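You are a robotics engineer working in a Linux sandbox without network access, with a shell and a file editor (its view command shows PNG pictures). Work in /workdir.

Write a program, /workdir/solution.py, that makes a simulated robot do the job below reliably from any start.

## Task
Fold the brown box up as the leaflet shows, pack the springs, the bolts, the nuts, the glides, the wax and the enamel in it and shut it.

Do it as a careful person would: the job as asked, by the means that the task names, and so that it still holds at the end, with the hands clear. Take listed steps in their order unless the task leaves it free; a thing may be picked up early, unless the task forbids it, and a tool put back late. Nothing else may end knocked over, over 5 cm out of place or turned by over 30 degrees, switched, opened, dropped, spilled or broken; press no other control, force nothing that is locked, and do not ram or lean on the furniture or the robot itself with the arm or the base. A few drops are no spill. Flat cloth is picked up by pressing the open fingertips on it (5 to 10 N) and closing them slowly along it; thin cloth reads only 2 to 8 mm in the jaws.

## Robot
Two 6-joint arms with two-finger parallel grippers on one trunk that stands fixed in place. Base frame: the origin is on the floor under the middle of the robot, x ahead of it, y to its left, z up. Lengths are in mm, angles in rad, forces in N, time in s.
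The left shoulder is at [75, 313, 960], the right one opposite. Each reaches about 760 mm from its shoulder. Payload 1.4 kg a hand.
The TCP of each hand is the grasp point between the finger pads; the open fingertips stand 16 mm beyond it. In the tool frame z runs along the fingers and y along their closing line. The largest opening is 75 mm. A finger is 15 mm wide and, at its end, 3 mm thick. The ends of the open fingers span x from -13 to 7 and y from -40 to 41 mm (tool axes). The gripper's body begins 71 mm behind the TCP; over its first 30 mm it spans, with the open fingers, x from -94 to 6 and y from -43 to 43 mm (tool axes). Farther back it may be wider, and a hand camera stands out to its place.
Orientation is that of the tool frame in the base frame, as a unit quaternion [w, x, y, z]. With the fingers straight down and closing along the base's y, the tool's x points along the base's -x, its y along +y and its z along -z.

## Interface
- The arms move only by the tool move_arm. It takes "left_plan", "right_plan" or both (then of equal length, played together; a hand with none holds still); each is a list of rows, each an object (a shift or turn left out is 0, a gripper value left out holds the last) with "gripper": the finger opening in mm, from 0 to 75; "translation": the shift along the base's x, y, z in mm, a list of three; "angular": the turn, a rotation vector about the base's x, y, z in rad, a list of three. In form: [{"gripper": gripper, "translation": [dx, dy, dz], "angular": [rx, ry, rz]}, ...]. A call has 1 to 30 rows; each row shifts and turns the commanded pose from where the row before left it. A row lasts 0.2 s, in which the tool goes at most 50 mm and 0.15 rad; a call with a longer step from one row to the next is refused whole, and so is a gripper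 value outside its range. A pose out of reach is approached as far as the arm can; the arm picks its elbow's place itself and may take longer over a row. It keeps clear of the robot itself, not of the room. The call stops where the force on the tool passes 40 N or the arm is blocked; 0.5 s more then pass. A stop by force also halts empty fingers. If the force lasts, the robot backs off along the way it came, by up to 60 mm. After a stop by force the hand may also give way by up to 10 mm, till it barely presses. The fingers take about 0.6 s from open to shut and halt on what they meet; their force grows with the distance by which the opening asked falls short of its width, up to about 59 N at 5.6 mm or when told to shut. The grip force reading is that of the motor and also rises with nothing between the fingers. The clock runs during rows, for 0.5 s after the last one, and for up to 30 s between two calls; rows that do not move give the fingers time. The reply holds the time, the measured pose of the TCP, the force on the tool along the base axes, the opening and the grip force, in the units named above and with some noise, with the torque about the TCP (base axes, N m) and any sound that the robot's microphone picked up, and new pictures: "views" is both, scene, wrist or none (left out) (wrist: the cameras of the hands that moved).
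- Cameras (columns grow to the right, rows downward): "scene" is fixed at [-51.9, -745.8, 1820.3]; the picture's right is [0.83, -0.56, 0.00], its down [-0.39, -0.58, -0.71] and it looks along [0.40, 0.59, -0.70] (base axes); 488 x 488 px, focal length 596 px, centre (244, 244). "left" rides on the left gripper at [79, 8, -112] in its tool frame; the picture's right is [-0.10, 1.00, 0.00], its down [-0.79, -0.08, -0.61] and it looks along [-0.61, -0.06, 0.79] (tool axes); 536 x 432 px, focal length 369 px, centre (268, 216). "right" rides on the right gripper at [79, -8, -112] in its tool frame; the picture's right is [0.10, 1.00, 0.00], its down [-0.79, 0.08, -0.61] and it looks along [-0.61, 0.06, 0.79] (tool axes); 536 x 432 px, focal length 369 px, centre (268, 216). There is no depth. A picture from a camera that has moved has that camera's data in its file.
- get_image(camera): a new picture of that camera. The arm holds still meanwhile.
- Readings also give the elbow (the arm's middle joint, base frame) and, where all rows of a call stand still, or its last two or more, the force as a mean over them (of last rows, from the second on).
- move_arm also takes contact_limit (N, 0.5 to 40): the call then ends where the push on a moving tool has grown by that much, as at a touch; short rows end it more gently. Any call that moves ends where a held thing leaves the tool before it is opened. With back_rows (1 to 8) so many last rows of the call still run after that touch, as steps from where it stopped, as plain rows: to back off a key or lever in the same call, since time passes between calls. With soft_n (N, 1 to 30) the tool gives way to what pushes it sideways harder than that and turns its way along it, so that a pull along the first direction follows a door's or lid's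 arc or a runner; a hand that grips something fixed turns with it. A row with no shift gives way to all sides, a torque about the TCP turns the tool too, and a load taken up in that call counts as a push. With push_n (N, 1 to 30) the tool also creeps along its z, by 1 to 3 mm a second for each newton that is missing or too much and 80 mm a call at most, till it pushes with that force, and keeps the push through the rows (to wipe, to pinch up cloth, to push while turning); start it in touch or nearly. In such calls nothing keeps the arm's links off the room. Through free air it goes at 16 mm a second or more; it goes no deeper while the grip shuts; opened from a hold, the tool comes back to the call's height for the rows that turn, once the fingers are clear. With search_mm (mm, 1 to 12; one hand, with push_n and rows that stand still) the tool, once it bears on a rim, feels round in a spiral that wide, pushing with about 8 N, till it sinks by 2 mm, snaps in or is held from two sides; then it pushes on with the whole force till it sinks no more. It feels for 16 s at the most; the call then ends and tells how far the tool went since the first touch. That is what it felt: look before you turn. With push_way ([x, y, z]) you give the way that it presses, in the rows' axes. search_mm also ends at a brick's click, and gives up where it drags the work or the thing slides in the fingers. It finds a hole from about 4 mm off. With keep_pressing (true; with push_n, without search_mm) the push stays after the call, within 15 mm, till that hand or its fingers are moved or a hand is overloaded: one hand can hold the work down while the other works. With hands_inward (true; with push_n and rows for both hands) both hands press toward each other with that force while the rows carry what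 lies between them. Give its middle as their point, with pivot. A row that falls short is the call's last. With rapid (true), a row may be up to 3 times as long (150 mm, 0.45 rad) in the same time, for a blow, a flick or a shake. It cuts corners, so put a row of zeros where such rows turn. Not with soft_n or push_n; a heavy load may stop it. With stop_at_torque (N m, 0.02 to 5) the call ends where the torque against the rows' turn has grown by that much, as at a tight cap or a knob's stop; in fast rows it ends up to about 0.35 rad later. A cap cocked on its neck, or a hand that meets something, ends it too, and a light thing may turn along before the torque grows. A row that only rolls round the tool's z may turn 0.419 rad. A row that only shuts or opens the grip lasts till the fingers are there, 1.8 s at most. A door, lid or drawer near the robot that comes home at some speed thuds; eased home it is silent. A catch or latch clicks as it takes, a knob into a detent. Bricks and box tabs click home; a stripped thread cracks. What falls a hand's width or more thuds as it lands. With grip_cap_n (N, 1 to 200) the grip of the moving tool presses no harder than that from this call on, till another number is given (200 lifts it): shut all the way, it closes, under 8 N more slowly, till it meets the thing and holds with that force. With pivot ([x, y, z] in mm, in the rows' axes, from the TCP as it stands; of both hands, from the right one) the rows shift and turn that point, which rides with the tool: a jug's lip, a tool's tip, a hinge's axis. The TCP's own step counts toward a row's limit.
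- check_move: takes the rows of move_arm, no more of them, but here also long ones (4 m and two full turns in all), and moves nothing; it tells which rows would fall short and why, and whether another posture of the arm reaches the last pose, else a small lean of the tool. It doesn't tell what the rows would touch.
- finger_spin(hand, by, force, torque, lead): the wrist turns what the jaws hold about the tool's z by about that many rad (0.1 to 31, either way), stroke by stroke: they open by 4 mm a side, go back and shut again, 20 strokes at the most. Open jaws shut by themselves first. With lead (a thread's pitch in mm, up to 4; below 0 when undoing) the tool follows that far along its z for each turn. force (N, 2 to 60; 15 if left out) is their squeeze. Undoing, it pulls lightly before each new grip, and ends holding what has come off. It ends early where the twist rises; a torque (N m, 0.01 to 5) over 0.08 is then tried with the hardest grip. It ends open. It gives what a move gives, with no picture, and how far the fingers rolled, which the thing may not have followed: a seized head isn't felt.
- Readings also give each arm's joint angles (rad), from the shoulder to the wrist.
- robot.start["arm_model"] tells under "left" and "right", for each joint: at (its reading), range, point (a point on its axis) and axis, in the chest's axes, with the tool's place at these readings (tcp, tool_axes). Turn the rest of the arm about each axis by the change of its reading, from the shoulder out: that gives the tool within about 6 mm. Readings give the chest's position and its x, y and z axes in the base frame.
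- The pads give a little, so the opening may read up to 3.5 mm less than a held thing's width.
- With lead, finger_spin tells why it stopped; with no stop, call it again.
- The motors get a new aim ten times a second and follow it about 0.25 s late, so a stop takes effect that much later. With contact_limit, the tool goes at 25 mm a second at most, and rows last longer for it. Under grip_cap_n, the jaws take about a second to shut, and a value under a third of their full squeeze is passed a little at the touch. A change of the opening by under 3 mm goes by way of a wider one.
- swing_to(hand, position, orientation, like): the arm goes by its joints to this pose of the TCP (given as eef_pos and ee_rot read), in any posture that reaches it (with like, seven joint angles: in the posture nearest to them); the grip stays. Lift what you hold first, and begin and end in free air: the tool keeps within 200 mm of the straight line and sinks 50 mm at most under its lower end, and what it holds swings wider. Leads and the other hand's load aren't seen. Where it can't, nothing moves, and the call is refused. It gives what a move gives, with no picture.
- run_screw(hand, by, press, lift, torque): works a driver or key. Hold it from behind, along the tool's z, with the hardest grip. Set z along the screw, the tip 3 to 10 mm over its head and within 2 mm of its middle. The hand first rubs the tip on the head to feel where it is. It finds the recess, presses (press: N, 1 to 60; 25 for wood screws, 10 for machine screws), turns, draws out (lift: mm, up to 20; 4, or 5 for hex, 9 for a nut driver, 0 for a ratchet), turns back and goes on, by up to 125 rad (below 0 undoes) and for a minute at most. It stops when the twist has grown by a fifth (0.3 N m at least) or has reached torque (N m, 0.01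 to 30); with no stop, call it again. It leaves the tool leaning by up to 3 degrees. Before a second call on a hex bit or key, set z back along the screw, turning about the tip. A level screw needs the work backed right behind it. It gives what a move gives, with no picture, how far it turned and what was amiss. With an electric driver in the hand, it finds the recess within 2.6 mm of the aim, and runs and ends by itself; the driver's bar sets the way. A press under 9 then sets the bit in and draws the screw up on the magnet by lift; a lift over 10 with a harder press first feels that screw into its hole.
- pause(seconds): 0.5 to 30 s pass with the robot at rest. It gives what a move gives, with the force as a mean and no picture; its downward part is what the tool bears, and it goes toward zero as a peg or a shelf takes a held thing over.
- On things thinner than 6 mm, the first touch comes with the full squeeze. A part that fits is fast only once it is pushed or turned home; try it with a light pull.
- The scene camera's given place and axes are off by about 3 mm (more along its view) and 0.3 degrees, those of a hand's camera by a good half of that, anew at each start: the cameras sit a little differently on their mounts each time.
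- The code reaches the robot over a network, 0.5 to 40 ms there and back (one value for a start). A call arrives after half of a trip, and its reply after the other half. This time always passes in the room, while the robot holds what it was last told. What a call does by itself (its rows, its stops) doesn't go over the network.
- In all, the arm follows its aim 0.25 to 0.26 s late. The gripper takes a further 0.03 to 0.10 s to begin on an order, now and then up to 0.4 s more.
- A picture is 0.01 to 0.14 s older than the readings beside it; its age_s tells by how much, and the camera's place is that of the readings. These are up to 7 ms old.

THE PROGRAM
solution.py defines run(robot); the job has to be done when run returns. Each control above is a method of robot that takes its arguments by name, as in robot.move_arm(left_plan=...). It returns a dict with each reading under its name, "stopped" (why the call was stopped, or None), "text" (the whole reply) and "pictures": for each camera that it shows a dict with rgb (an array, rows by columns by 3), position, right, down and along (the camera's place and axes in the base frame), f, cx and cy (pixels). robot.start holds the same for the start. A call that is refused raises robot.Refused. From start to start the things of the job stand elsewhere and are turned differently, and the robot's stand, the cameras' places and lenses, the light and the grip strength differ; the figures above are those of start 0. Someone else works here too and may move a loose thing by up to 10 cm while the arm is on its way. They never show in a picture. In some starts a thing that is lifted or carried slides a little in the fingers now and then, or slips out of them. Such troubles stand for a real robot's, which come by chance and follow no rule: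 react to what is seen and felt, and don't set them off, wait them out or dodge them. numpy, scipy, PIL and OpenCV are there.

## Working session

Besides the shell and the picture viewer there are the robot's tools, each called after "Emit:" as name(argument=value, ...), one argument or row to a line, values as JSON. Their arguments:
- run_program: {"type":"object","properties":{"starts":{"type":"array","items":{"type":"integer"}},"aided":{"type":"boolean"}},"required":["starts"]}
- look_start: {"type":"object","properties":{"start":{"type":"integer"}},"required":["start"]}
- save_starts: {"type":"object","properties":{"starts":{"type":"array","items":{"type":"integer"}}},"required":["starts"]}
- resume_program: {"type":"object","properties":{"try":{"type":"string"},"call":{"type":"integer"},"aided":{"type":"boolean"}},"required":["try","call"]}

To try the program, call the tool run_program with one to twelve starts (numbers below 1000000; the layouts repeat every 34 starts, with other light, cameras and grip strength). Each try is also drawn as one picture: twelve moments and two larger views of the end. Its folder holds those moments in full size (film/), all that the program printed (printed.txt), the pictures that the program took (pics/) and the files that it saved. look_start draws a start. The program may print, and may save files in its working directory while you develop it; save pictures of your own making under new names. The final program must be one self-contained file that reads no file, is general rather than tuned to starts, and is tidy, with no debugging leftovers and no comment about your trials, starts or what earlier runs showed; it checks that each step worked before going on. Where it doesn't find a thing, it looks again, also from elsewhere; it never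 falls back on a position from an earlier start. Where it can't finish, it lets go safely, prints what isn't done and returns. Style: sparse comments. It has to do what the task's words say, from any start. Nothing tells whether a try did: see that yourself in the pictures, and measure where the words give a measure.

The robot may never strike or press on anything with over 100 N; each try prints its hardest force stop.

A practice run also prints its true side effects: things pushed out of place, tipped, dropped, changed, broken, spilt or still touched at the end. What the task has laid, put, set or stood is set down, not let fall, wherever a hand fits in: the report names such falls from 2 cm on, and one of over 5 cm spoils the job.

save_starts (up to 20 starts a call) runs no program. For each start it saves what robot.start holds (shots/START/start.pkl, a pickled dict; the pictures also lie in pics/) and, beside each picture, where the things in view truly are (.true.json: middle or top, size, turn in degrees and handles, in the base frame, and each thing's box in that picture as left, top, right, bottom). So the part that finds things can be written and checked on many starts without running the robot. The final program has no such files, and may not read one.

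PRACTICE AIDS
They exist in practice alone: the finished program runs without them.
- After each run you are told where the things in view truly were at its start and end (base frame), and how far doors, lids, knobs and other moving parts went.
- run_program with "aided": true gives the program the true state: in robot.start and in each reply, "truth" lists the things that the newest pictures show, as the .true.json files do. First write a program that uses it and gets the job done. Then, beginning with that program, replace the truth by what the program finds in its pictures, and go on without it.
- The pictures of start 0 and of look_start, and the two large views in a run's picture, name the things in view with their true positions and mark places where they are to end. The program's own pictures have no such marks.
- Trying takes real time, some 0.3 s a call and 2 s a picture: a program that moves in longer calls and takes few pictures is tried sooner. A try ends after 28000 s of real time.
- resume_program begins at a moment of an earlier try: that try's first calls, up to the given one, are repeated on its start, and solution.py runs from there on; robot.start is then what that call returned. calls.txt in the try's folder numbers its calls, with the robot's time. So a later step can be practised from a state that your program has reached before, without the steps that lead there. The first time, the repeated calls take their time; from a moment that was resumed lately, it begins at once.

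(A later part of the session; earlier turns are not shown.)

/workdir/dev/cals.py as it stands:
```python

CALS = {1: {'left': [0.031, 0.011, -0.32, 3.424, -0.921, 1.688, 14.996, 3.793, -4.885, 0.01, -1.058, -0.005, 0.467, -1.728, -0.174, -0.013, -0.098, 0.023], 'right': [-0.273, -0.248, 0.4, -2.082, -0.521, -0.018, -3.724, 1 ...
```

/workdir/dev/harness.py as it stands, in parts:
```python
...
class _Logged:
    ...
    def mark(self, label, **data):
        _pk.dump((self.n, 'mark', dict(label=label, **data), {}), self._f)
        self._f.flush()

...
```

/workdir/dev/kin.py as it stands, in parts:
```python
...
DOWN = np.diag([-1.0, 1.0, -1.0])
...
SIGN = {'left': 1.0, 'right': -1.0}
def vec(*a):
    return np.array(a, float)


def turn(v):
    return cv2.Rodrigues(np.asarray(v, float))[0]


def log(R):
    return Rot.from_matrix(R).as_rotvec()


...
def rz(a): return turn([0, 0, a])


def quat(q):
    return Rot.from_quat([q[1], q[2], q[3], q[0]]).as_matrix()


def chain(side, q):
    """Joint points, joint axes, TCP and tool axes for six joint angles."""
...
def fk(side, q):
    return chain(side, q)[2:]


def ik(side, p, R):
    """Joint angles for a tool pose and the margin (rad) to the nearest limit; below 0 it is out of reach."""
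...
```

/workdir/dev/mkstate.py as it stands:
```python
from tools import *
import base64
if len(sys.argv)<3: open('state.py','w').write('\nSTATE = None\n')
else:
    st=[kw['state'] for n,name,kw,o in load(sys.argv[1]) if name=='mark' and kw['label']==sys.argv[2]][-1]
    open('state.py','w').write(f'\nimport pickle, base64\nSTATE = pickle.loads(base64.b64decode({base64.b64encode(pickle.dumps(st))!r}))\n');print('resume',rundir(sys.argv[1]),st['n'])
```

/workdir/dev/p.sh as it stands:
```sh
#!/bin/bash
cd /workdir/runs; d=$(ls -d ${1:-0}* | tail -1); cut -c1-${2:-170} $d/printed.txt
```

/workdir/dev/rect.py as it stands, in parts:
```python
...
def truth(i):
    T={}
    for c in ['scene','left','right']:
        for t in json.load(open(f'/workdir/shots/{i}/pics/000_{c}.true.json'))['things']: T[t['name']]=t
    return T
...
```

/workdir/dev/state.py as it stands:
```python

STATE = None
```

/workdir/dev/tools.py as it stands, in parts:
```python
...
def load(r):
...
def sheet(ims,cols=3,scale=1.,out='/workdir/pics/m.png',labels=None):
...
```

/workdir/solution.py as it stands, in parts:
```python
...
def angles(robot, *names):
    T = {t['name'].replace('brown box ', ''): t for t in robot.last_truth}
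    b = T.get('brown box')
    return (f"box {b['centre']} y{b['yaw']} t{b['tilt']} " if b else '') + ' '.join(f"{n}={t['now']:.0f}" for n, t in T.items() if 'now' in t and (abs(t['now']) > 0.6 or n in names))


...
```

View /workdir/pics/m.png

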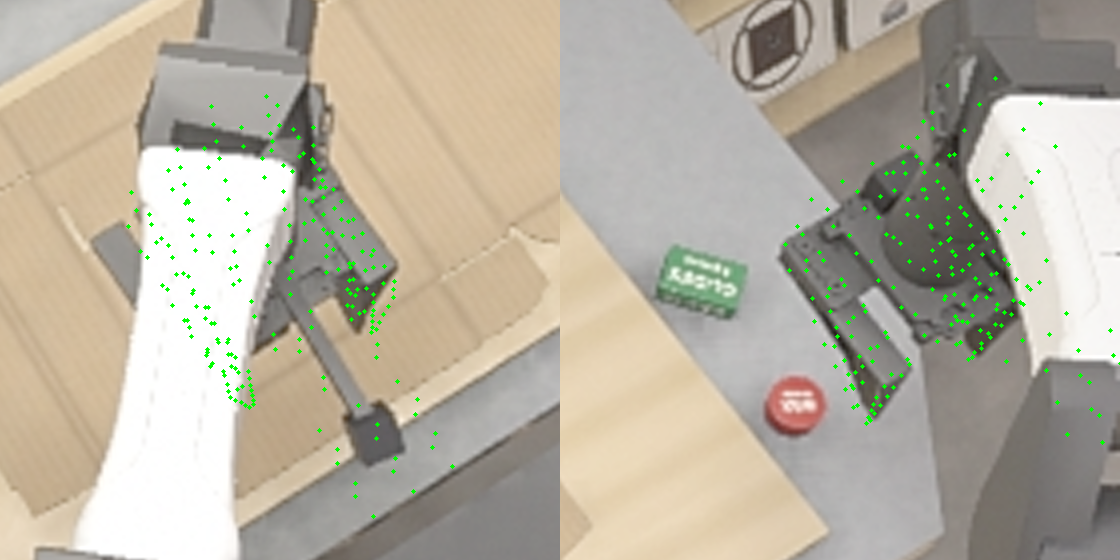

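```bash
cd /workdir/dev
cat > rig3.py <<'EOF'


FLEX = vec(0, 0.03, 0.11, 0.33, 0.53, 0)
PLAY = vec(0, 0.11, 0.15, 0.14, 0.12, 0)
MASSES = vec(1.2, 1.0, 0.45, 0.4, 0.7) * 9.81e-3
STIFF = vec(200, 330, 300, 12, 12, 9)
STICK = np.radians([.13, .25, .2, .5, .42, .55])
TIP = vec(0, 0, 16)
UP = vec(0, 0, 1)
OTHER = {'left': 'right', 'right': 'left'}


class Trouble(Exception):
    pass


def true_pose(side, q, x, load=0):
    """Where the tool truly is, given joint readings, the arm's calibration x and outside torques."""
    pts, axes, p, R = chain(side, q)
    cs = np.array([(pts[1] + pts[2]) / 2, (pts[2] + pts[3]) / 2, (pts[3] + pts[4]) / 2, pts[4] + R[:, 2] * 20, pts[4] + R @ vec(5, 0, 70)])
    t = np.zeros(6)
    for j in range(1, 6):
        d = MASSES[j - 1:] @ (cs[j - 1:] - pts[j])
        t[j] = d[0] * axes[j][1] - d[1] * axes[j][0]
    t = t - load
    p, R = fk(side, q + np.radians(x[:6] + FLEX * t + PLAY * np.tanh(t / .05)))
    B = turn(np.radians(x[9:12]))
    o = vec(60, 300 * SIGN[side], 920)
    return B @ (p - o) + o + x[6:9], B @ R


def unit(v):
    return np.asarray(v, float) / np.linalg.norm(v)


def aim(z, x):
    z = unit(z)
    x = unit(vec(*x) - z * (z @ x))
    return np.array([x, np.cross(z, x), z]).T


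def swivel(axis, deg):
    return turn(np.asarray(axis) * np.radians(deg))


def level(deg):
    return vec(np.cos(np.radians(deg)), np.sin(np.radians(deg)), 0)


class Way:
    """A hand's goal: the tool point `at` lies at p, with axes R, and pushes with `force`."""

    def __init__(self, p, R, grip=None, force=(0, 0, 0), at=TIP):
        self.p, self.R, self.grip, self.force, self.at = vec(*p), R, grip, vec(*force), vec(*at)

    def but(self, **kw):
        return Way(**{**self.__dict__, **kw})

    def by(self, d):
        return self.but(p=self.p + d)

    def slack(self):
        return self.but(force=(0, 0, 0))

    def tcp(self):
        return self.p - self.R @ self.at


class Rig:
    """Both arms, moved in a working frame with origin o and axes F."""

    def __init__(self, robot):
        self.robot = robot
        self.last = robot.start
        self.cal = {s: np.zeros(18) for s in SIGN}
        self.o, self.F = vec(0, 0, 0), np.eye(3)
        self.cmd = {s: self.read(s) for s in SIGN}
        self.aim = {s: self.q(s) for s in SIGN}
        self.drag = {s: np.zeros(6) for s in SIGN}
        self.goal = {}

    def read(self, s):
        return vec(*self.last[s + '_eef_pos']), quat(self.last[s + '_ee_rot'])

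    def q(self, s):
        return np.delete(self.last[s + '_joint angles'], 2)

    def strain(self, s):
        return STIFF * (ik(s, *self.cmd[s])[0] - ik(s, *self.read(s))[0] - self.drag[s])

    def here(self, s, at=TIP, loaded=False):
        q = self.q(s)
        p, R = true_pose(s, q, self.cal[s], self.strain(s) if loaded else 0)
        p = p + self.read(s)[0] - fk(s, q)[0]
        return Way(self.F.T @ (p + R @ at - self.o), self.F.T @ R, at=at)

    def push(self, s, at=TIP):
        """The force that the tool exerts, from how far the joints trail their aims."""
        pts, axes, p, R = chain(s, self.q(s))
        doubt = STIFF * np.maximum(STICK, .004)
        J = np.cross(axes, p + R @ at - pts) / 1000
        return self.F.T @ np.linalg.lstsq(J / doubt[:, None], self.strain(s) / doubt, rcond=None)[0]

    def joints(self, s, w, rounds=3):
        """Joint readings at which the hand is truly at w, the torques for its push, and the margin of reach."""
        R = self.F @ w.R
        p = self.F @ w.tcp() + self.o
        pr, Rr = p, R
        for _ in range(rounds):
            q = ik(s, pr, Rr)[0]
            pts, axes, p0, R0 = chain(s, q)
            tau = (np.cross(p0 + R0 @ w.at - pts, self.F @ w.force) * axes).sum(1) / 1000
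            pt, Rt = true_pose(s, q, self.cal[s], tau)
            pr, Rr = p - (pt - p0), R0 @ Rt.T @ R
        q, m = ik(s, pr, Rr)
        return q, tau, m

    def command(self, s, w):
        q, tau, m = self.joints(s, w)
        if m < 0:
            print('  REACH', s, w.p, np.degrees(q), round(m, 2))
        if w is not self.goal.get(s):
            self.drag[s] = np.clip(self.drag[s] + 4 * (q - self.aim[s]), -STICK, STICK)
        self.aim[s], self.goal[s] = q, w
        return fk(s, q + tau / STIFF + self.drag[s])

    def go(self, goals, step=35, rot=.12, rest=0, views='none', **kw):
        """Moves the hands through their lists of ways; False if the move ended early."""
        goals = {s: g if isinstance(g, list) else [g] for s, g in goals.items()}
        plans = {s: [] for s in goals}
        for k in range(max(len(g) for g in goals.values())):
            legs = {}
            for s, g in goals.items():
                w = g[min(k, len(g) - 1)]
                p, R = self.command(s, w)
                legs[s] = p - self.cmd[s][0], log(R @ self.cmd[s][1].T), w.grip
                self.cmd[s] = p, R
            n = int(max(1, *[np.ceil(max(np.linalg.norm(d) / step, np.linalg.norm(a) / rot)) for d, a, _ in legs.values()]))
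            for s, (d, a, grip) in legs.items():
                row = {'translation': (d / n).tolist(), 'angular': (a / n).tolist()}
                plans[s] += [row if grip is None else {**row, 'gripper': float(grip)}] * n
        n = len(plans[s]) + rest
        for i in range(0, n, 30):
            rows = {s + '_plan': (p + [{}] * rest)[i:i + 30] for s, p in plans.items()}
            self.last = self.robot.move_arm(**rows, views=views if i + 30 >= n else 'none', **kw)
            short = [k for k in self.last if 'out of reach' in k]
            if self.last['stopped'] or short:
                print('  STOP', self.last['stopped'], [(k, self.last[k]) for k in short])
                for s in plans:
                    self.cmd[s] = self.read(s)
                return False
        return True

    def reach(self, s, ways, tol=1., **kw):
        """Goes to a pose in free air and works off what joint friction leaves."""
        ok = self.go({s: ways}, rest=3, **kw)
        w = self.goal[s]
        for _ in range(3):
            if not ok or abs(w.p - self.here(s, w.at).p).max() < tol:
                break
            e = self.aim[s] - ik(s, *self.read(s))[0]
            fresh = np.where(e * self.drag[s] > 0, self.drag[s] + e, np.sign(e) * STICK * .8)
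            self.drag[s] = np.where(abs(e) > vec(1, 1, 1.5, 2.5, 2.5, 5) * 1e-3, fresh, self.drag[s])
            ok = self.go({s: w}, rest=2)
        return ok

    def wait(self, seconds):
        self.last = self.robot.pause(seconds=seconds)

    def show(self, label, s):
        g = self.goal[s]
        h = self.here(s, g.at, True)
        print(f'{self.robot.n} {label} {s[0]} at', h.p, 'err', h.p - g.p, np.degrees(log(h.R @ g.R.T)), 'push', self.push(s, g.at))
EOF
cat > box.py <<'EOF'


def both_halves(half):
    return half + [(-x, y) for x, y in half[::-1]]


def blank():
    """name: parent, hinge point, outward direction and outline, as the blank lies flat."""
    parts = {'base': (None, (0, 0), (0, 1), both_halves([(101.6, -96.6), (101.6, 96.3)])),
             'front': ('base', (0, 96.3), (0, 1), both_halves([(101, 96.3), (101, 149.5)])),
             'top': ('front', (0, 149.5), (0, 1), both_halves([(98.5, 149.5), (98, 156.3)])),
             'inner': ('top', (0, 156.3), (0, 1), both_halves([(97.8, 156.3), (96.8, 206.3)])),
             'back': ('base', (0, -96.6), (0, -1), both_halves([(101, -149.7), (101, -96.6)])),
             'lid': ('back', (0, -149.7), (0, -1), both_halves([(97, -332.5), (97, -149.7)])),
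             'flap': ('lid', (0, -332.5), (0, -1), both_halves([(81, -378), (92, -332.5)]))}
    for side, m in (('near', -1), ('far', 1)):
        def mirrored(points, n=1):
            return [(m * x, n * y) for x, y in points][::m * n]
        parts[side] = ('base', (m * 101.6, 0), (m, 0), mirrored([(101.6, -93.3), (154.7, -93.3), (154.7, 93.3), (101.6, 93.3)]))
        for end, n in (('front', 1), ('back', -1)):
            parts[f'{side} {end} ear'] = (side, (m * 128, n * 93.3), (0, n), mirrored([(104, 93.3), (152.8, 93.3), (152.8, 132), (142.3, 153.1), (104, 153.1)], n))
        parts[side + ' wing'] = ('lid', (m * 97, -255), (m, 0), mirrored([(97, -325.8), (142.3, -310), (142.4, -204), (122.8, -176.5), (108, -163), (97, -156)]))
    return {k: (p, vec(*h, 1.5), vec(*u, 0), np.array(o, float)) for k, (p, h, u, o) in parts.items()}


PARTS = blank()


def frames(angles):
    """Each panel's rotation and shift from the flat blank, for crease angles in degrees."""
    out = {}
    for name, (parent, hinge, u, _) in PARTS.items():
        if parent is None:
            out[name] = np.eye(3), np.zeros(3)
        else:
            R, t = out[parent]
            Q = swivel(np.cross(u, UP), angles[name])
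            out[name] = R @ Q, R @ (hinge - Q @ hinge) + t
    return out


def crease(angles, name):
    """A crease's middle, its flap's direction when unfolded, and the direction that the flap first moves in."""
    parent, hinge, u, _ = PARTS[name]
    R, t = frames(angles)[parent]
    return R @ hinge + t, R @ u, R @ UP


def span(name):
    _, hinge, u, outline = PARTS[name]
    return ((outline - hinge[:2]) @ u[:2]).max()


def grid(xs, ys, zs):
    return np.stack(np.meshgrid(xs, ys, zs), -1).reshape(-1, 3)


FINGER_RIBS = ((16, -6, 3), (6, -16, 5), (-6, -28, 7.5), (-18, -40, 10), (-30, -52, 14), (-45, -82, 20), (-60, -92, 25))
FINGER = np.array([(x, y, z) for z, back, thick in FINGER_RIBS for x in np.linspace(back, 6, 2 + int(-back / 22)) for y in (0, thick)])
PALM = np.r_[grid(np.linspace(-94, 6, 6), np.linspace(-45, 45, 5), (-71, -101)),
             [(-44 + 36 * np.cos(a), 36 * np.sin(a), z) for a in np.arange(8) * np.pi / 4 for z in (-125, -150, -175, -200)],
             grid((25, 48), (0,), (-110,)), grid((67, 99), (-22, 0, 22), (-102, -134))]
STAR = np.r_[np.eye(3), -np.eye(3)] * 38


def hand_cloud(grip):
    f = FINGER + (0, (grip or 0) / 2, 0)
    f[:, 1] = np.minimum(f[:, 1], 52)
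    return np.r_[f, f * (1, -1, 1), PALM]


def arm_cloud(side, q, grip):
    pts, _, p, R = chain(side, q)
    links = np.array([pts[2] + (pts[3] - pts[2]) * k for k in (.2, .4, .6, .8, 1)])
    return np.r_[hand_cloud(grip) @ R.T + p, (links[:, None] + STAR).reshape(-1, 3)]


def panel_gap(points, placed, skip=()):
    gap = 1e3
    for name, (R, t) in placed.items():
        if name not in skip:
            outline = PARTS[name][3]
            P = (points - t) @ R
            d = np.maximum(np.maximum((*outline.min(0), 0) - P, P - (*outline.max(0), 3)), 0)
            gap = min(gap, np.sqrt((d * d).sum(1).min()))
    return gap
EOF
cat > plan.py <<'EOF'


class Planner:
    """Rates hand poses by the room (mm) that they leave to joint limits, the robot's stand, the leaflet and the box."""

    def __init__(self, rig, board):
        self.rig, self.board = rig, board

    def room(self, s, w, placed, skip=(), clear_of_tip=34):
        rig = self.rig
        q, tau, margin = rig.joints(s, w, 1)
        if margin < 0:
            return margin * 100 - 20, None
        aimed = q + tau / STIFF
        cloud = arm_cloud(s, aimed, w.grip)
        margin = min(margin, ik(s, *fk(s, aimed))[1])
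        stand = np.hypot(np.maximum(cloud[:, 0] - 162, 0), np.maximum(cloud[:, 2] - 893, 0)).min()
        hand = hand_cloud(w.grip)
        hand = hand[hand[:, 2] < 16 - clear_of_tip] @ w.R.T + w.tcp()
        world = hand @ rig.F.T + rig.o - self.board
        leaflet = (200 + .3 * world[:, 2] - world[:, 0])[abs(world[:, 1]) < 260].min(initial=99)
        room = min(margin * 100, stand - 12, leaflet - 5, hand[:, 2].min() - 3, panel_gap(hand, placed, skip) - 2)
        return room, cloud

    def rate(self, s, path, **kw):
        """Least room along a list of (way, panel frames), and the points that the arm sweeps."""
        least, clouds = 15, []
        for w, placed in path:
            room, cloud = self.room(s, w, placed, **kw)
            least = min(least, room)
            if cloud is None or least < -5:
                return min(least, -6), None
            clouds.append(cloud)
        return least, np.concatenate(clouds)

    def best(self, options, **kw):
        """options: (cost, side, path, payload); gives the workable ones, best first, with room and swept points."""
        rated = []
        for cost, s, path, payload in sorted(options, key=lambda o: o[0]):
            if len(rated) >= 24 and 15 - cost < sorted(r[0] for r in rated)[-24]:
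                break
            room, cloud = self.rate(s, path, **kw)
            if cloud is not None:
                rated.append((room - cost, room, cost, s, cloud, payload))
        return sorted(rated, key=lambda r: -r[0])

    def holds(self, s, spots, shapes, force):
        """Ways of pressing a closed hand on one of the spots, clear of the box in all its shapes."""
        out = []
        for spot in spots:
            away = self.rig.F.T @ (self.rig.F @ spot + self.rig.o - (60, 300 * SIGN[s], 0))
            bearing = np.degrees(np.arctan2(away[1], away[0]))
            for tilt, off in [(0, 0)] + [(t, o) for t in (14, 27, 38) for o in (-80, -40, 0, 40, 80)]:
                for roll in (-90, -45, 0, 45, 90):
                    R = swivel(np.cross(level(bearing + off), UP), tilt) @ aim(-UP, level(bearing + 180 + roll))
                    if R[2, 0] > .3:
                        continue
                    w = Way(spot, R, 0, (0, 0, -force), (-6 * np.clip(R[2, 0] * 8, -1, 1), 0, 16))
                    room, cloud = self.room(s, w, shapes[0], clear_of_tip=20)
                    if room > 0:
                        hand = hand_cloud(0)
                        hand = hand[hand[:, 2] < -4] @ R.T + w.tcp()
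                        room = min(room, 15, *[panel_gap(hand, placed) - 2 for placed in shapes])
                        out.append((room, tilt / 15, w, cloud))
        return out

    def pair(self, options, spots, shapes, force, **kw):
        """The best worker out of the options, with a way for the other hand to hold the blank meanwhile.

        spots(payload) lists (cost, place) for the holding hand."""
        best, known = (-1e9,), {}
        for score, room, cost, s, cloud, payload in self.best(options, **kw)[:24]:
            if score < best[0]:
                break
            tree = cKDTree(cloud)
            for price, spot in spots(payload):
                key = (s, *spot)
                if score - price < best[0]:
                    continue
                if key not in known:
                    known[key] = self.holds(OTHER[s], [vec(*spot)], shapes, force)
                for space, lean, w, points in known[key]:
                    if min(room, space) - cost - price - lean > best[0]:
                        apart = (tree.query(points, distance_upper_bound=60)[0].min() - 22) / 2
                        least = min(room, space, apart)
                        best = max(best, (least - cost - price - lean - 20 * (least < 0), least, s, payload, w), key=lambda b: b[0])
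        if len(best) == 1 or best[1] < -3:
            raise Trouble('no room for the hands')
        return best[1:]
EOF
sed -i 's/^from scipy.spatial.transform.*/from scipy.spatial import cKDTree\n&/' kin.py
cat > steps.py <<'EOF'


def lowest_corner(R):
    return -6 * np.clip(R[2, 0] * 8, -1, 1)


class Job:
    def __init__(self, robot):
        self.robot = robot
        self.rig = Rig(robot)
        self.angle = {name: 0. for name in PARTS}
        self.board = vec(0, 0, 0)

    @property
    def planner(self):
        return Planner(self.rig, self.board)

    def shape(self, **changes):
        return frames({**self.angle, **changes})

    def rest_way(self, s):
        p = self.rig.F.T @ (vec(340, 370 if s == 'left' else -270, 930) - self.rig.o)
        return Way(p, self.rig.F.T @ DOWN)

    def travel(self, s, w, height=110, **kw):
        """Up, across and to a pose above w."""
        now = self.rig.here(s)
        tip = w.slack().but(p=w.tcp() + w.R @ TIP, at=TIP)
        top = max(height, tip.p[2])
        start = now.by(UP * max(0, height - now.p[2]))
        end = tip.by(UP * (top - tip.p[2]))
        q0, q1 = self.rig.joints(s, start)[0], self.rig.joints(s, end)[0]
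        n = int(abs(q1 - q0).max() / .3) + 1
        ways = [start]
        for k in range(1, n):
            p, R = fk(s, q0 + (q1 - q0) * k / n)
            p = self.rig.F.T @ (p + R @ TIP - self.rig.o)
            ways.append(Way((*p[:2], start.p[2] + (top - start.p[2]) * k / n), self.rig.F.T @ R, w.grip))
        return self.rig.go({s: ways + [end]}, **kw)

    def park(self, s):
        self.travel(s, self.rest_way(s))

    def hold(self, s, w):
        self.park(OTHER[s])
        self.travel(s, w, grip_cap_n=10)
        self.rig.reach(s, w.slack().by(UP * 8), tol=2, step=25)
        self.rig.go({s: [w.slack(), w]}, step=6, rot=.04, rest=2)

    def unhold(self, s, w):
        self.park(OTHER[s])
        self.rig.go({s: [w.slack(), w.slack().by(UP * 15)]}, step=8, rot=.05)

    def lean_on(self, s, ways, held, **kw):
        """Moves the working hand while the holding hand takes up half of its sideways push."""
        hands = {s: ways, OTHER[s]: [held.but(force=held.force - w.force * (.5, .5, 0)) for w in ways]}
        return self.rig.go(hands, **{'step': 6, 'rot': .05, **kw})

    def flap_options(self, name, make, marks, shape_at, places, tilts):
        """Closed-finger poses along a flap's crease: make(place, R, tilt) gives the way for each fold angle."""
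        u = crease(self.angle, name)[1]
        axis = np.cross(u, UP)
        shapes = {deg: shape_at(deg) for deg in marks}
        for s in SIGN:
            for place in places:
                for facing in (1, -1):
                    for lean in (0, -12, 12):
                        for tilt in tilts:
                            way = make(place, swivel(u, lean) @ aim(-UP, axis * facing), tilt)
                            yield abs(lean) / 6 + abs(tilt - tilts[0]) / 3 + abs(place) / 40, s, [(way(deg), shapes[deg]) for deg in marks], (place, way)

    def hold_spots(self, name, depths):
        H, u, _ = crease(self.angle, name)
        axis = np.cross(u, UP)

        def spots(payload):
            for depth in depths:
                for across in (0, -30, 30, -60, 60):
                    if abs(across - payload[0]) <= 45:
                        yield abs(across - payload[0]) / 8, tuple(np.round(H - u * depth + axis * across + UP * 1.5, 1))
        return spots

    def raise_edge(self, name, depths, top=40, force=7):
        """Lifts a flat flap by its cut edge. The finger leans ahead of the card, or the edge would slip off its tip."""
        H, u, _ = crease(self.angle, name)
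        axis, L = np.cross(u, UP), span(name)

        def make(place, R0, tilt):
            at = (lowest_corner(R0), -np.sign(R0[:, 1] @ u) * 3, 13.5)

            def way(deg, f=force, down=0):
                edge = H + axis * place + swivel(axis, deg) @ (L * u + 1.5 * UP)
                return Way(edge, swivel(axis, max(tilt, deg - 5)) @ R0, 0, -u * f - UP * down, at)
            return way

        def shape_at(deg):
            return self.shape(**{name: deg})
        options = self.flap_options(name, make, (0, top), shape_at, (0, -30, 30, -60, 60), (6, 12, 18, 24))
        room, s, (place, way), held = self.planner.pair(options, self.hold_spots(name, depths), [shape_at(0)], 20, skip=[name])
        print('raise', name, s, f'room {room:.1f} place', place, 'z', way(0).R[:, 2] * 57, 'x', way(0).R[:, 0], 'hold', held.p, held.R[:, 2] * 57, held.R[:, 0])
        rig = self.rig
        self.hold(OTHER[s], held)
        self.travel(s, way(0), grip_cap_n=10)
        self.look(s)
        rig.reach(s, way(0, 0).by(u * 7 + UP * 6), step=20); rig.show('pre', s)
        self.lean_on(s, [way(0, 0).by(u * 6), way(0, 0, 3).by(u * 6)], held, step=3, rest=2); rig.show('down', s)
        self.lean_on(s, [way(0, force + 1, 3)], held, rest=3); rig.show('push', s)
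        for deg in np.linspace(0, top, 4)[1:]:
            self.lean_on(s, [way(deg - top / 6), way(deg)], held, step=3, rot=.03, rest=2); rig.show(f'{deg:.0f}', s)
            if (rig.here(s, way(0).at, True).p - way(deg).p) @ u < -12:
                break
        else:
            rig.wait(8)
        self.lean_on(s, [way(deg, 0).by(u * 4), way(deg, 0).by(u * 14 + UP * 25)], held, step=10)
        self.look(s)
        self.unhold(OTHER[s], held)

    def fold_over(self, name, depths, final=148):
        """Pushes a raised flap up and over, far enough for it to spring back to upright."""
        H, u, _ = crease(self.angle, name)
        axis, L, start = np.cross(u, UP), span(name), self.angle[name]

        def make(place, R0, tilt):
            x, face = lowest_corner(R0), -np.sign(R0[:, 1] @ u)
            flat = 102 + tilt

            def way(deg, f=5):
                Q, R = swivel(axis, deg), swivel(axis, tilt) @ R0
                force = f * (Q @ UP if deg > 90 else -u)
                if deg > flat:
                    return Way(H + axis * place + Q @ ((L - 15) * u - 1.5 * UP), R, 0, force, (x, face * 2, 16))
                depth = min(15, L * np.sin(np.radians(start)) + max(0, deg - 50) / 4)
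                return Way(H + axis * place + Q @ (L * u - 1.5 * UP), R, 0, force, (x, face * (3 + .21 * depth), 16 - depth))
            return way

        def shape_at(deg):
            return self.shape(**{name: deg})
        options = self.flap_options(name, make, (start, 90, final), shape_at, (0, -30, 30, -60, 60), (0, 8, 16, 24))
        room, s, (place, way), held = self.planner.pair(options, self.hold_spots(name, depths), [shape_at(90), shape_at(final)], 20, skip=[name])
        print('over', name, s, f'room {room:.1f} place', place, 'z', way(0).R[:, 2] * 57, 'x', way(0).R[:, 0], 'hold', held.p, held.R[:, 2] * 57, held.R[:, 0])
        rig = self.rig
        self.hold(OTHER[s], held)
        self.travel(s, way(start).by(u * 9), grip_cap_n=10)
        self.look(s)
        rig.reach(s, way(start, 0).by(u * 9 + UP), step=20, tol=1.5); rig.show('pre', s)
        f = 6
        self.lean_on(s, [way(deg, f) for deg in np.linspace(start, max(start, 70), 6)], held, rest=1); rig.show('70', s)
        for deg in [d for d in (85, 100, 115, 128, 140) if start < d < final - 4] + [final, final]:
            self.lean_on(s, [way(deg, f)], held, step=4, rest=2)
            f = np.clip(rig.push(s, way(deg).at) @ swivel(axis, deg) @ UP, 2, 10); rig.show(f'{deg} f={f:.1f}', s)
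        rig.wait(15); rig.show('dwelt', s)
        self.look(s)
        self.lean_on(s, [way(deg, f * (deg - 90) / 90) for deg in np.linspace(final - 8, 90, 5)] + [way(90, 0).by(u * 14), way(90, 0).by(u * 14 + UP * 40)], held, step=10)
        self.look(s)
        self.unhold(OTHER[s], held)
EOF
cat > aided.py <<'EOF'


NAMES = {'near': 'right side', 'far': 'left side', 'front': 'front wall', 'top': 'wall top', 'inner': 'inner wall', 'back': 'back wall', 'lid': 'lid', 'flap': 'lid flap',
         'near wing': 'right lid wing', 'far wing': 'left lid wing', **{f'{a} {e} ear': f'{b} {e} ear' for a, b in (('near', 'right'), ('far', 'left')) for e in ('front', 'back')}}


def look(self, s):
    rig = self.rig
    rig.last = self.robot.move_arm(**{s + '_plan': [{}]}, views='both')
    T = self.robot.truth
    was = dict(self.angle)
    for k, n in NAMES.items():
        if n in T: self.angle[k] = T[n]['now']
    b = T['brown box']
    print(self.robot.n, 'look', b['centre'], b['yaw'], b['tilt'], {k: v for k, v in self.angle.items() if abs(v - was[k]) > .6})
    rig.o, rig.F = vec(*b['centre'][:2], 751), rz(np.radians(b['yaw'] + 180))


Job.look = look


def dev_job(robot):
    job = Job(robot)
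    if STATE:
        job.__dict__.update(STATE['job']); job.rig.__dict__.update(STATE['rig'])
    else:
        b = robot.truth['brown box']
        job.board = job.rig.o = vec(*b['centre'][:2], 751)
        job.rig.F = rz(np.radians(b['yaw'] + 180))
        job.rig.cal = {s: vec(*CALS[{410: 1, 360: 11}[b['centre'][0]]][s]) for s in SIGN}
    return job


def play(job, steps):
    names = list(steps)
    for name in names[names.index(STATE['label']) + 1 if STATE else 0:]:
        steps[name]()
        job.robot.mark(name, state=dict(n=job.robot.n, truth=job.robot.truth, label=name, job={k: v for k, v in job.__dict__.items() if k not in ('robot', 'rig')},
                                        rig={k: v for k, v in job.rig.__dict__.items() if k not in ('robot', 'last', 'goal')}))
        print('== checkpoint', name, job.robot.n)
EOF
cat > main.py <<'EOF'


def run(robot):
    job = dev_job(robot)
    across = (180, 160, 130)
    play(job, dict(
        far_up=lambda: job.raise_edge('far', across),
        near_up=lambda: job.raise_edge('near', across),
        far_over=lambda: job.fold_over('far', across),
        near_over=lambda: job.fold_over('near', across),
    ))
EOF
cat > b.sh <<'EOF'
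#!/bin/bash
cd /workdir/dev; python3 mkstate.py "$@"; ./build.sh kin.py cals.py state.py rig3.py box.py plan.py steps.py aided.py main.py harness.py
EOF
chmod +x b.sh; ./b.sh
cat > dry.py <<'EOF'
# plans only: python3 dry.py X Y
import sys,time,pickle
src=open('/workdir/solution.py').read();exec(src)
np.set_printoptions(precision=1,suppress=True,linewidth=200)
class Stop(Exception): pass
class R0:
    start=pickle.load(open('/workdir/shots/1/start.pkl','rb'));n=0
def mk(x,y):
    job=Job(R0());job.board=job.rig.o=vec(x,y,751);job.rig.cal={s:vec(*CALS[1][s]) for s in SIGN}
    def hold(*a,**k): raise Stop
    job.hold=hold
    return job
def attempt(f,*a,**k):
    t=time.time()
    try: f(*a,**k)
    except Stop: pass
    except Trouble as e: print('TROUBLE',a,e)
    if time.time()-t>5: print('   slow',round(time.time()-t,1))
EOF
cat > d1.py <<'EOF'
exec(open('dry.py').read())
for x,y in ((410,52),(360,102),(510,20),(510,170),(360,170)):
    print(x,y);job=mk(x,y);A=(180,160,130)
    attempt(job.raise_edge,'far',A);job.angle['far']=18
    attempt(job.raise_edge,'near',A);job.angle['near']=18
    attempt(job.fold_over,'far',A);job.angle['far']=88
    attempt(job.fold_over,'near',A)
EOF
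python3 d1.py
```

```text
410 52
raise far left room 14.5 place -30 z [  6.    0.  -56.7] x [ 0. -1.  0.] hold [-78.4  30.    3. ] [ 13.3   3.5 -55.3] [ 0.2 -1.  -0. ]
raise near left room 12.1 place 30 z [ -5.8 -11.9 -55.4] x [-0.   1.  -0.2] hold [78.4 30.   3. ] [  5.1  34.7 -44.9] [-0.7 -0.5 -0.5]
   slow 10.7
over far left room 15.0 place -60 z [  7.9   0.  -56.4] x [ 0. -1.  0.] hold [-78.4  60.    3. ] [ 13.2   3.9 -55.3] [ 0.2 -1.  -0. ]
over near left room 9.7 place -60 z [  0.  -11.9 -55.8] x [ 0.   1.  -0.2] hold [ 28.4 -60.    3. ] [-12.   22.9 -50.8] [-0.2 -0.9 -0.4]
   slow 11.1
360 102
raise far left room 14.9 place 0 z [  6.    0.  -56.7] x [0. 1. 0.] hold [-58.4   0.    3. ] [ 13.3  22.2 -50.8] [ 0.3 -0.9 -0.3]
raise near right room 10.7 place 0 z [ -5.8  11.9 -55.4] x [-0.  -1.  -0.2] hold [58.4  0.   3. ] [-11.4 -33.2 -44.9] [-0.9  0.4 -0.1]
   slow 9.8
over far left room 15.0 place -30 z [  0.   0. -57.] x [ 0. -1.  0.] hold [-58.4  30.    3. ] [ 12.9   4.9 -55.3] [ 0.3 -1.  -0. ]
over near right room 6.1 place 0 z [ -7.8  11.9 -55.2] x [-0.  -1.  -0.2] hold [58.4  0.   3. ] [ -8.4 -24.5 -50.8] [-0.3  0.9 -0.4]
   slow 8.2
510 20
raise far left room 11.0 place -60 z [ 22.7 -11.9 -50.9] x [-0.1 -1.   0.2] hold [-78.4  60.    3. ] [ 13.7   1.4 -55.3] [ 0.7 -0.7  0.2]
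raise near left room 6.5 place 60 z [-17.2 -11.9 -53. ] x [ 0.1 -1.   0.2] hold [28.4 30.   3. ] [  8.4  34.1 -44.9] [-1.   0.2 -0.1]
over far left room 6.8 place -60 z [ 22.7 -11.9 -50.9] x [-0.1 -1.   0.2] hold [-78.4  60.    3. ] [ 25.8   2.5 -50.8] [-0.6  0.7 -0.3]
over near left room 4.5 place -30 z [  0.  -11.9 -55.8] x [ 0.   1.  -0.2] hold [ 58.4 -30.    3. ] [ 12.2  32.9 -44.9] [-0.8 -0.3 -0.5]
510 170
raise far left room 15.0 place 0 z [ 23.2   0.  -52.1] x [ 0. -1.  0.] hold [-78.4   0.    3. ] [ 21.8  27.5 -44.9] [-0.5 -0.6 -0.6]
raise near left room -1.7 place 30 z [ -6.    0.  -56.7] x [ 0. -1.  0.] hold [28.4  0.   3. ] [ 25.   24.6 -44.9] [-0.7  0.7  0. ]
over far left room 15.0 place 30 z [ 22.7 -11.9 -50.9] x [-0.1 -1.   0.2] hold [-78.4 -30.    3. ] [ 16.7  19.8 -50.8] [ 0.1 -0.9 -0.3]
over near left room 1.1 place 0 z [  0.  -11.9 -55.8] x [ 0.  -1.   0.2] hold [ 28.4 -30.    3. ] [ 25.8  23.8 -44.9] [-0.9  0.1 -0.4]
360 170
raise far left room 15.0 place 0 z [  6.    0.  -56.7] x [ 0. -1.  0.] hold [-78.4   0.    3. ] [ -6.6  25.  -50.8] [ 0.3 -0.8 -0.5]
raise near left room 12.4 place 0 z [-11.6 -11.9 -54.5] x [ 0.  -1.   0.2] hold [28.4  0.   3. ] [ -3.1  35.  -44.9] [-0.6 -0.7 -0.5]
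over far left room 15.0 place 0 z [  0.   0. -57.] x [ 0. -1.  0.] hold [-58.4   0.    3. ] [  6.3  12.3 -55.3] [ 0.3 -0.9 -0.2]
over near left room 8.4 place 0 z [-15.4 -11.9 -53.6] x [ 0.1 -1.   0.2] hold [28.4  0.   3. ] [ -3.1  35.  -44.9] [-0.6 -0.7 -0.5]
```

Emit:
run_program(
  starts=[1],
  aided=true,
)

```text
start 1: the program ran to its end; ended at 235 s after 90 calls; force stops 2, the hardest at 153 N; side effects: none; picture: runs/026_start1/film.png
truly, at the start (base frame, mm): brown box middle [410.0, 52.0, 752.0], turned -180.0 degrees; springs middle [481.0, 409.0, 758.0], turned 53.0 degrees; brown box inside top [410.0, 50.0, 754.0], turned -180.0 degrees; bolts middle [496.0, 303.0, 761.0], turned -168.0 degrees; nuts middle [306.0, 376.0, 760.0], turned -105.0 degrees; glides middle [439.0, -501.0, 750.0], turned 39.0 degrees; wax middle [327.0, -497.0, 749.0], turned 58.0 degrees; enamel middle [229.0, -350.0, 756.0], turned 42.0 degrees; brown box right side middle [282.0, 52.0, 752.0], turned to 0.0 degrees (shut 90.0, open 0.0); brown box right front ear middle [282.0, 174.0, 752.0], turned to -0.0 degrees (shut 90.0, open 0.0); brown box right back ear middle [282.0, -71.0, 752.0], turned to 0.0 degrees (shut 90.0, open 0.0); brown box front wall middle [410.0, 175.0, 752.0], turned to -0.0 degrees (shut 90.0, open 0.0); brown box lid flap middle [410.0, -303.0, 752.0], turned to 0.0 degrees (shut 90.0, open 0.0); brown box wall top middle [410.0, 205.0, 752.0], turned to 0.0 degrees (shut 90.0, open 0.0); brown box inner wall middle [410.0, 234.0, 752.0], turned to 0.0 degrees (shut 90.0, open 0.0); packing board middle [410.0, -30.0, 745.0], turned -90.0 degrees
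truly, at the end (base frame, mm): brown box middle [368.0, -12.0, 752.0], turned -168.0 degrees; springs middle [481.0, 409.0, 758.0], turned 53.0 degrees; brown box inside top [368.0, -14.0, 754.0], turned -168.0 degrees; bolts middle [496.0, 303.0, 761.0], turned -168.0 degrees; nuts middle [306.0, 376.0, 760.0], turned -105.0 degrees; glides middle [439.0, -501.0, 750.0], turned 39.0 degrees; wax middle [327.0, -497.0, 749.0], turned 58.0 degrees; enamel middle [229.0, -350.0, 756.0], turned 42.0 degrees; brown box left front ear middle [468.0, 134.0, 753.0], turned to 0.0 degrees (shut 90.0, open 0.0); brown box left side middle [493.0, 14.0, 753.0], turned to 0.4 degrees (shut 90.0, open 0.0); box leaflet middle [739.0, 38.0, 873.0], turned -94.0 degrees; brown box right lid wing middle [304.0, -276.0, 753.0], turned to 0.3 degrees (shut 90.0, open 0.0); brown box lid middle [418.0, -248.0, 752.0], turned to -0.0 degrees (shut 90.0, open 0.0); brown box right back ear middle [270.0, -159.0, 761.0], turned to 0.2 degrees (shut 90.0, open 0.0); packing board middle [410.0, -30.0, 745.0], turned -90.0 degrees; brown box lid flap middle [442.0, -359.0, 753.0], turned to 0.0 degrees (shut 90.0, open 0.0)
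truly, parts that move: brown box right side turns from 90 (shut) to 0 (open) degrees: 0 at the start, 0 to 40.6 on the way, 19 at the end; brown box right front ear turns from 90 (shut) to 0 (open) degrees: -0 at the start, -0.1 to 0.1 on the way, -0.1 at the end; brown box right back ear turns from 90 (shut) to 0 (open) degrees: 0 at the start, 0 to 0.2 on the way, 0.2 at the end; brown box front wall turns from 90 (shut) to 0 (open) degrees: -0 at the start, -0 to 0.2 on the way, 0 at the end; brown box lid flap turns from 90 (shut) to 0 (open) degrees: 0 at the start, 0 to 0 on the way, 0 at the end; brown box wall top turns from 90 (shut) to 0 (open) degrees: 0 at the start, -0.1 to 0 on the way, 0 at the end; brown box inner wall turns from 90 (shut) to 0 (open) degrees: 0 at the start, 0 to 0 on the way, 0 at the end; brown box left front ear turns from 90 (shut) to 0 (open) degrees: -0 at the start, -0 to -0 on the way, 0 at the end
8.8   0.  -32.3] [0.4 0.8 0.3] push [0.3 0.1 1.4]
  STOP None [('left hand out of reach, approached as far as the arm can', 'row 2 (row 2: joint 3, 4 at its end (1 is at the shoulder); short by 5.0 mm and 0.052 rad)')]
78 85 f=2.0 r at [-159.1   -0.    18.8] err [-51.3  -0.  -35.5] [0.5 0.8 0.5] push [0.3 0.1 1.4]
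  STOP None [('left hand out of reach, approached as far as the arm can', 'row 2 (row 2: joint 3, 4 at its end (1 is at the shoulder); short by 5.0 mm and 0.052 rad)')]
79 100 f=2.0 r at [-153.4    0.2   20.3] err [-59.6   0.2 -33.7] [0.6 0.  0.9] push [0.3 0.1 1.5]
  STOP None [('left hand out of reach, approached as far as the arm can', 'row 2 (row 2: joint 3, 4 at its end (1 is at the shoulder); short by 4.0 mm and 0.052 rad)')]
80 115 f=2.0 r at [-154.3    2.7    6.8] err [-67.5   2.7 -29.9] [ 0.5 -0.   0.9] push [0.3 0.1 1.3]
  STOP None [('left hand out of reach, approached as far as the arm can', 'row 2 (row 2: joint 3, 4 at its end (1 is at the shoulder); short by 5.0 mm and 0.052 rad)')]
81 128 f=2.0 r at [-150.8    2.4    7.8] err [-71.5   2.4 -24.7] [0.4 0.  0.9] push [0.3 0.1 1.3]
  STOP None [('left hand out of reach, approached as far as the arm can', 'row 2 (row 2: joint 3, 4 at its end (1 is at the shoulder); short by 4.0 mm and 0.052 rad)')]
82 140 f=2.0 r at [-147.     2.4    8.9] err [-73.6   2.4 -18.3] [ 0.4 -0.1  0.8] push [ 0.1 -0.3  1.7]
  STOP None [('left hand out of reach, approached as far as the arm can', 'row 2 (row 2: joint 3, 4 at its end (1 is at the shoulder); short by 5.0 mm and 0.052 rad)')]
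83 148 f=2.0 r at [-143.2    2.8    8.6] err [-73.1   2.8 -14.4] [ 0.4 -0.2  0.9] push [-0.1 -0.5  2. ]
  STOP None [('left hand out of reach, approached as far as the arm can', 'row 2 (row 2: joint 3, 4 at its end (1 is at the shoulder); short by 5.0 mm and 0.052 rad)')]
84 148 f=2.0 r at [-140.1    3.4    9.6] err [-70.1   3.4 -13.4] [ 0.4 -0.2  0.8] push [-0.1 -0.5  2. ]
85 dwelt r at [-139.6    3.6    9.6] err [-69.5   3.6 -13.4] [ 0.4 -0.3  0.9] push [-0.1 -0.5  2.1]
86 look [368.0, -12.0, 752.0] -168.0 0 {'near': 19.0}
  STOP None [('left hand out of reach, approached as far as the arm can', 'row 2 (row 2: joint 3, 4 at its end (1 is at the shoulder); short by 6.0 mm and 0.052 rad)')]
88 look [368.0, -12.0, 752.0] -168.0 0 {}
  STOP None [('left hand out of reach, approached as far as the arm can', 'row 2 (row 2: joint 3, 4 at its end (1 is at the shoulder); short by 6.0 mm and 0.052 rad)')]
== checkpoint near_over 90
```

```bash
/workdir/dev/p.sh 0 150 | head -42
```

```text
raise far left room 14.5 place -30 z [  6.    0.  -56.7] x [ 0. -1.  0.] hold [-78.4  30.    3. ] [ 13.3   3.5 -55.3] [ 0.2 -1.  -0. ]
6 look [410.0, 52.0, 752.0] -180.0 0 {}
7 pre l at [162.5  30.    9.4] err [0.8 0.  0.4] [-0.3 -0.   0.1] push [ 0.   0.  -0.5]
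8 down l at [160.6  28.9   2.6] err [-0.1 -1.1 -0.4] [-0.2  0.  -0. ] push [-0.2  0.4 -2.4]
9 push l at [155.8  25.9   4.8] err [ 1.1 -4.1  1.8] [-0.7 -0.3 -0.3] push [-8.   0.6 -3.4]
10 13 l at [154.7  26.6  13.5] err [ 1.8 -3.4 -1.7] [-0.2 -0.3 -0.1] push [-7.9  1.2  3.1]
11 27 l at [151.8  26.8  26.3] err [ 3.4 -3.2 -0.4] [-0.5 -0.9  0.1] push [-9.8  1.7  4. ]
  STOP stopped in row 5 (right hand): the force on the tool passed its limit at 40 N (the readings are from after the stop); the commanded pose is now
12 40 l at [136.   28.9  25.4] err [ -5.3  -1.1 -11.4] [ 0.1 11.2 -1. ] push [ 0.2 -0.5 -1.3]
15 look [410.0, 52.0, 752.0] -180.0 0 {'near': 1.3}
== checkpoint far_up 17
raise near left room 12.1 place 30 z [ -5.8 -11.9 -55.4] x [-0.   1.  -0.2] hold [78.4 30.   3. ] [  5.1  34.7 -44.9] [-0.7 -0.5 -0.5]
26 look [411.0, 52.0, 752.0] -180.0 0 {}
30 pre l at [-149.    25.8   16.4] err [12.7 -4.2  7.4] [-0.6 -0.5  1.3] push [  0.   -1.5 -16.1]
31 down l at [-151.5   28.2    4.4] err [ 9.2 -1.8  1.4] [-0.1  0.2  1.4] push [ 0.1 -0.7 -5.2]
32 push l at [-148.4   29.6    6.7] err [ 6.3 -0.4  3.7] [0.3 1.4 1.3] push [  9.1  -1.  -10.5]
33 13 l at [-146.6   29.3   19.3] err [ 6.4 -0.7  4.1] [0.2 1.4 1.2] push [ 8.  -1.1 -8.5]
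34 27 l at [-139.    29.2   32.2] err [ 9.4 -0.8  5.5] [0.3 0.7 0.8] push [  4.6  -1.2 -13. ]
35 40 l at [-151.4   45.6   32.5] err [-10.1  15.6  -4.3] [ 2.7 -4.5  0.8] push [ 7.9 -0.5 14. ]
38 look [412.0, 53.0, 752.0] -180.0 0 {'near': 20.0}
== checkpoint near_up 40
over far left room 15.0 place -60 z [  7.9   0.  -56.4] x [ 0. -1.  0.] hold [-78.4  60.    3. ] [ 13.2   3.9 -55.3] [ 0.2 -1.  -0. ]
  STOP stopped in row 17 (right hand): the force on the tool passed its limit at 153 N (the readings are from after the stop) (forearm on the other ar
49 look [426.0, 13.0, 752.0] -178.0 0 {}
  STOP stopped in row 2 (left hand): the arm was blocked (arm near the other arm); the commanded pose is now the measured one []
50 pre l at [183.4 103.7 149.8] err [ 19.7  43.7 148.2] [ 0.2 -5.8 -9.7] push [-1.4  0.7  3.4]
  STOP stopped in row 7 (left hand): the arm was blocked (arm near the other arm); the commanded pose is now the measured one []
51 70 l at [175.4  96.9 141. ] err [54.2 36.9 90.1] [ 0.2 -4.4 -9.3] push [-0.4 -0.  -0.4]
  STOP None [('left hand out of reach, approached as far as the arm can', 'row 3 (row 3: joint 3, 4 at its end (1 is at the shoulder); short by 6.0 mm
52 85 f=2.0 l at [167.3  95.4 138.5] err [59.6 35.4 84.2] [ 0.6 -2.5 -9.4] push [-0.5 -0.2 -0.2]
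  STOP None [('left hand out of reach, approached as far as the arm can', 'row 2 (row 2: joint 3, 4 at its end (1 is at the shoulder); short by 6.0 mm
53 100 f=2.0 l at [169.5  92.1 144.9] err [75.6 32.1 90.9] [ 0.3 -3.9 -9.4] push [-0.5 -0.2 -0.2]
  STOP None [('left hand out of reach, approached as far as the arm can', 'row 2 (row 2: joint 3, 4 at its end (1 is at the shoulder); short by 6.0 mm
54 115 f=2.0 l at [173.3  90.9 126.4] err [86.5 30.9 89.8] [ 0.4 -2.8 -8.8] push [-0.5 -0.2 -0.3]
  STOP None [('left hand out of reach, approached as far as the arm can', 'row 2 (row 2: joint 3, 4 at its end (1 is at the shoulder); short by 5.0 mm
55 128 f=2.0 l at [173.1  89.6 124.9] err [93.8 29.6 92.5] [ 0.4 -2.8 -8.8] push [-0.5 -0.2 -0.3]
  STOP None [('left hand out of reach, approached as far as the arm can', 'row 2 (row 2: joint 3, 4 at its end (1 is at the shoulder); short by 6.0 mm
56 140 f=2.0 l at [172.   87.7 123.5] err [98.6 27.7 96.3] [ 0.4 -2.6 -9. ] push [-0.5 -0.2 -0.3]
  STOP None [('left hand out of reach, approached as far as the arm can', 'row 2 (row 2: joint 3, 4 at its end (1 is at the shoulder); short by 6.0 mm
57 148 f=2.0 l at [169.6  87.  118.6] err [99.5 27.  95.6] [ 0.5 -1.8 -8.3] push [-0.5 -0.2 -0.3]
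  STOP None [('left hand out of reach, approached as far as the arm can', 'row 2 (row 2: joint 3, 4 at its end (1 is at the shoulder); short by 6.0 mm
58 148 f=2.0 l at [171.   85.4 118.6] err [101.   25.4  95.7] [ 0.4 -2.1 -8.4] push [-0.5 -0.2 -0.3]
```

```bash
cd /workdir/dev; grep -n "STOP stopped" ../runs/026_start1/printed.txt | head -3 | cut -c1-400; cat > t9.py <<'EOF'
from tools import *
exec(open('/workdir/solution.py').read())
ims=[]
L=load(sys.argv[1]);want=[int(a) for a in sys.argv[2:]]
for n,_,_,o in L:
    if 'scene' in o.get('pictures',{}) and n in want:
        c=o['pictures']['scene'];im=cv2.resize(c['rgb'],None,fx=2,fy=2,interpolation=cv2.INTER_CUBIC)
        I=np.clip((im/255.)**.7*255,0,255).astype(np.uint8);ms=[]
        for s in SIGN:
            q=np.delete(o[s+'_joint angles'],2)
            for P,col,r in ((arm_cloud(s,q,o[s+'_grip_width']),(0,255,0),1),(chain(s,q)[0],(255,0,0),4)):
                Q=(P-c['position'])@np.array([c['right'],c['down'],c['along']]).T
                uv=(Q[:,:2]/Q[:,2:]*c['f']+(c['cx'],c['cy']))*2
                for u in uv: cv2.circle(I,tuple(int(a) for a in u),r,col,-1)
            ms.append(uv[2:5].mean(0))
        m=np.clip(np.mean(ms,0).astype(int),300,488*2-300)
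        ims.append(I[m[1]-300:m[1]+300,m[0]-300:m[0]+300])
sheet(ims,2,1)
EOF
python3 t9.py 026 15 38 26 49
```

```text
8:  STOP stopped in row 5 (right hand): the force on the tool passed its limit at 40 N (the readings are from after the stop); the commanded pose is now the measured one []
23:  STOP stopped in row 17 (right hand): the force on the tool passed its limit at 153 N (the readings are from after the stop) (forearm on the other arm); the commanded pose is now the measured one [('left hand out of reach, approached as far as the arm can', 'row 16 (row 16: joint 4 at its end (1 is at the shoulder); short by 4.0 mm and 0.017 rad)')]
25:  STOP stopped in row 2 (left hand): the arm was blocked (arm near the other arm); the commanded pose is now the measured one []
```

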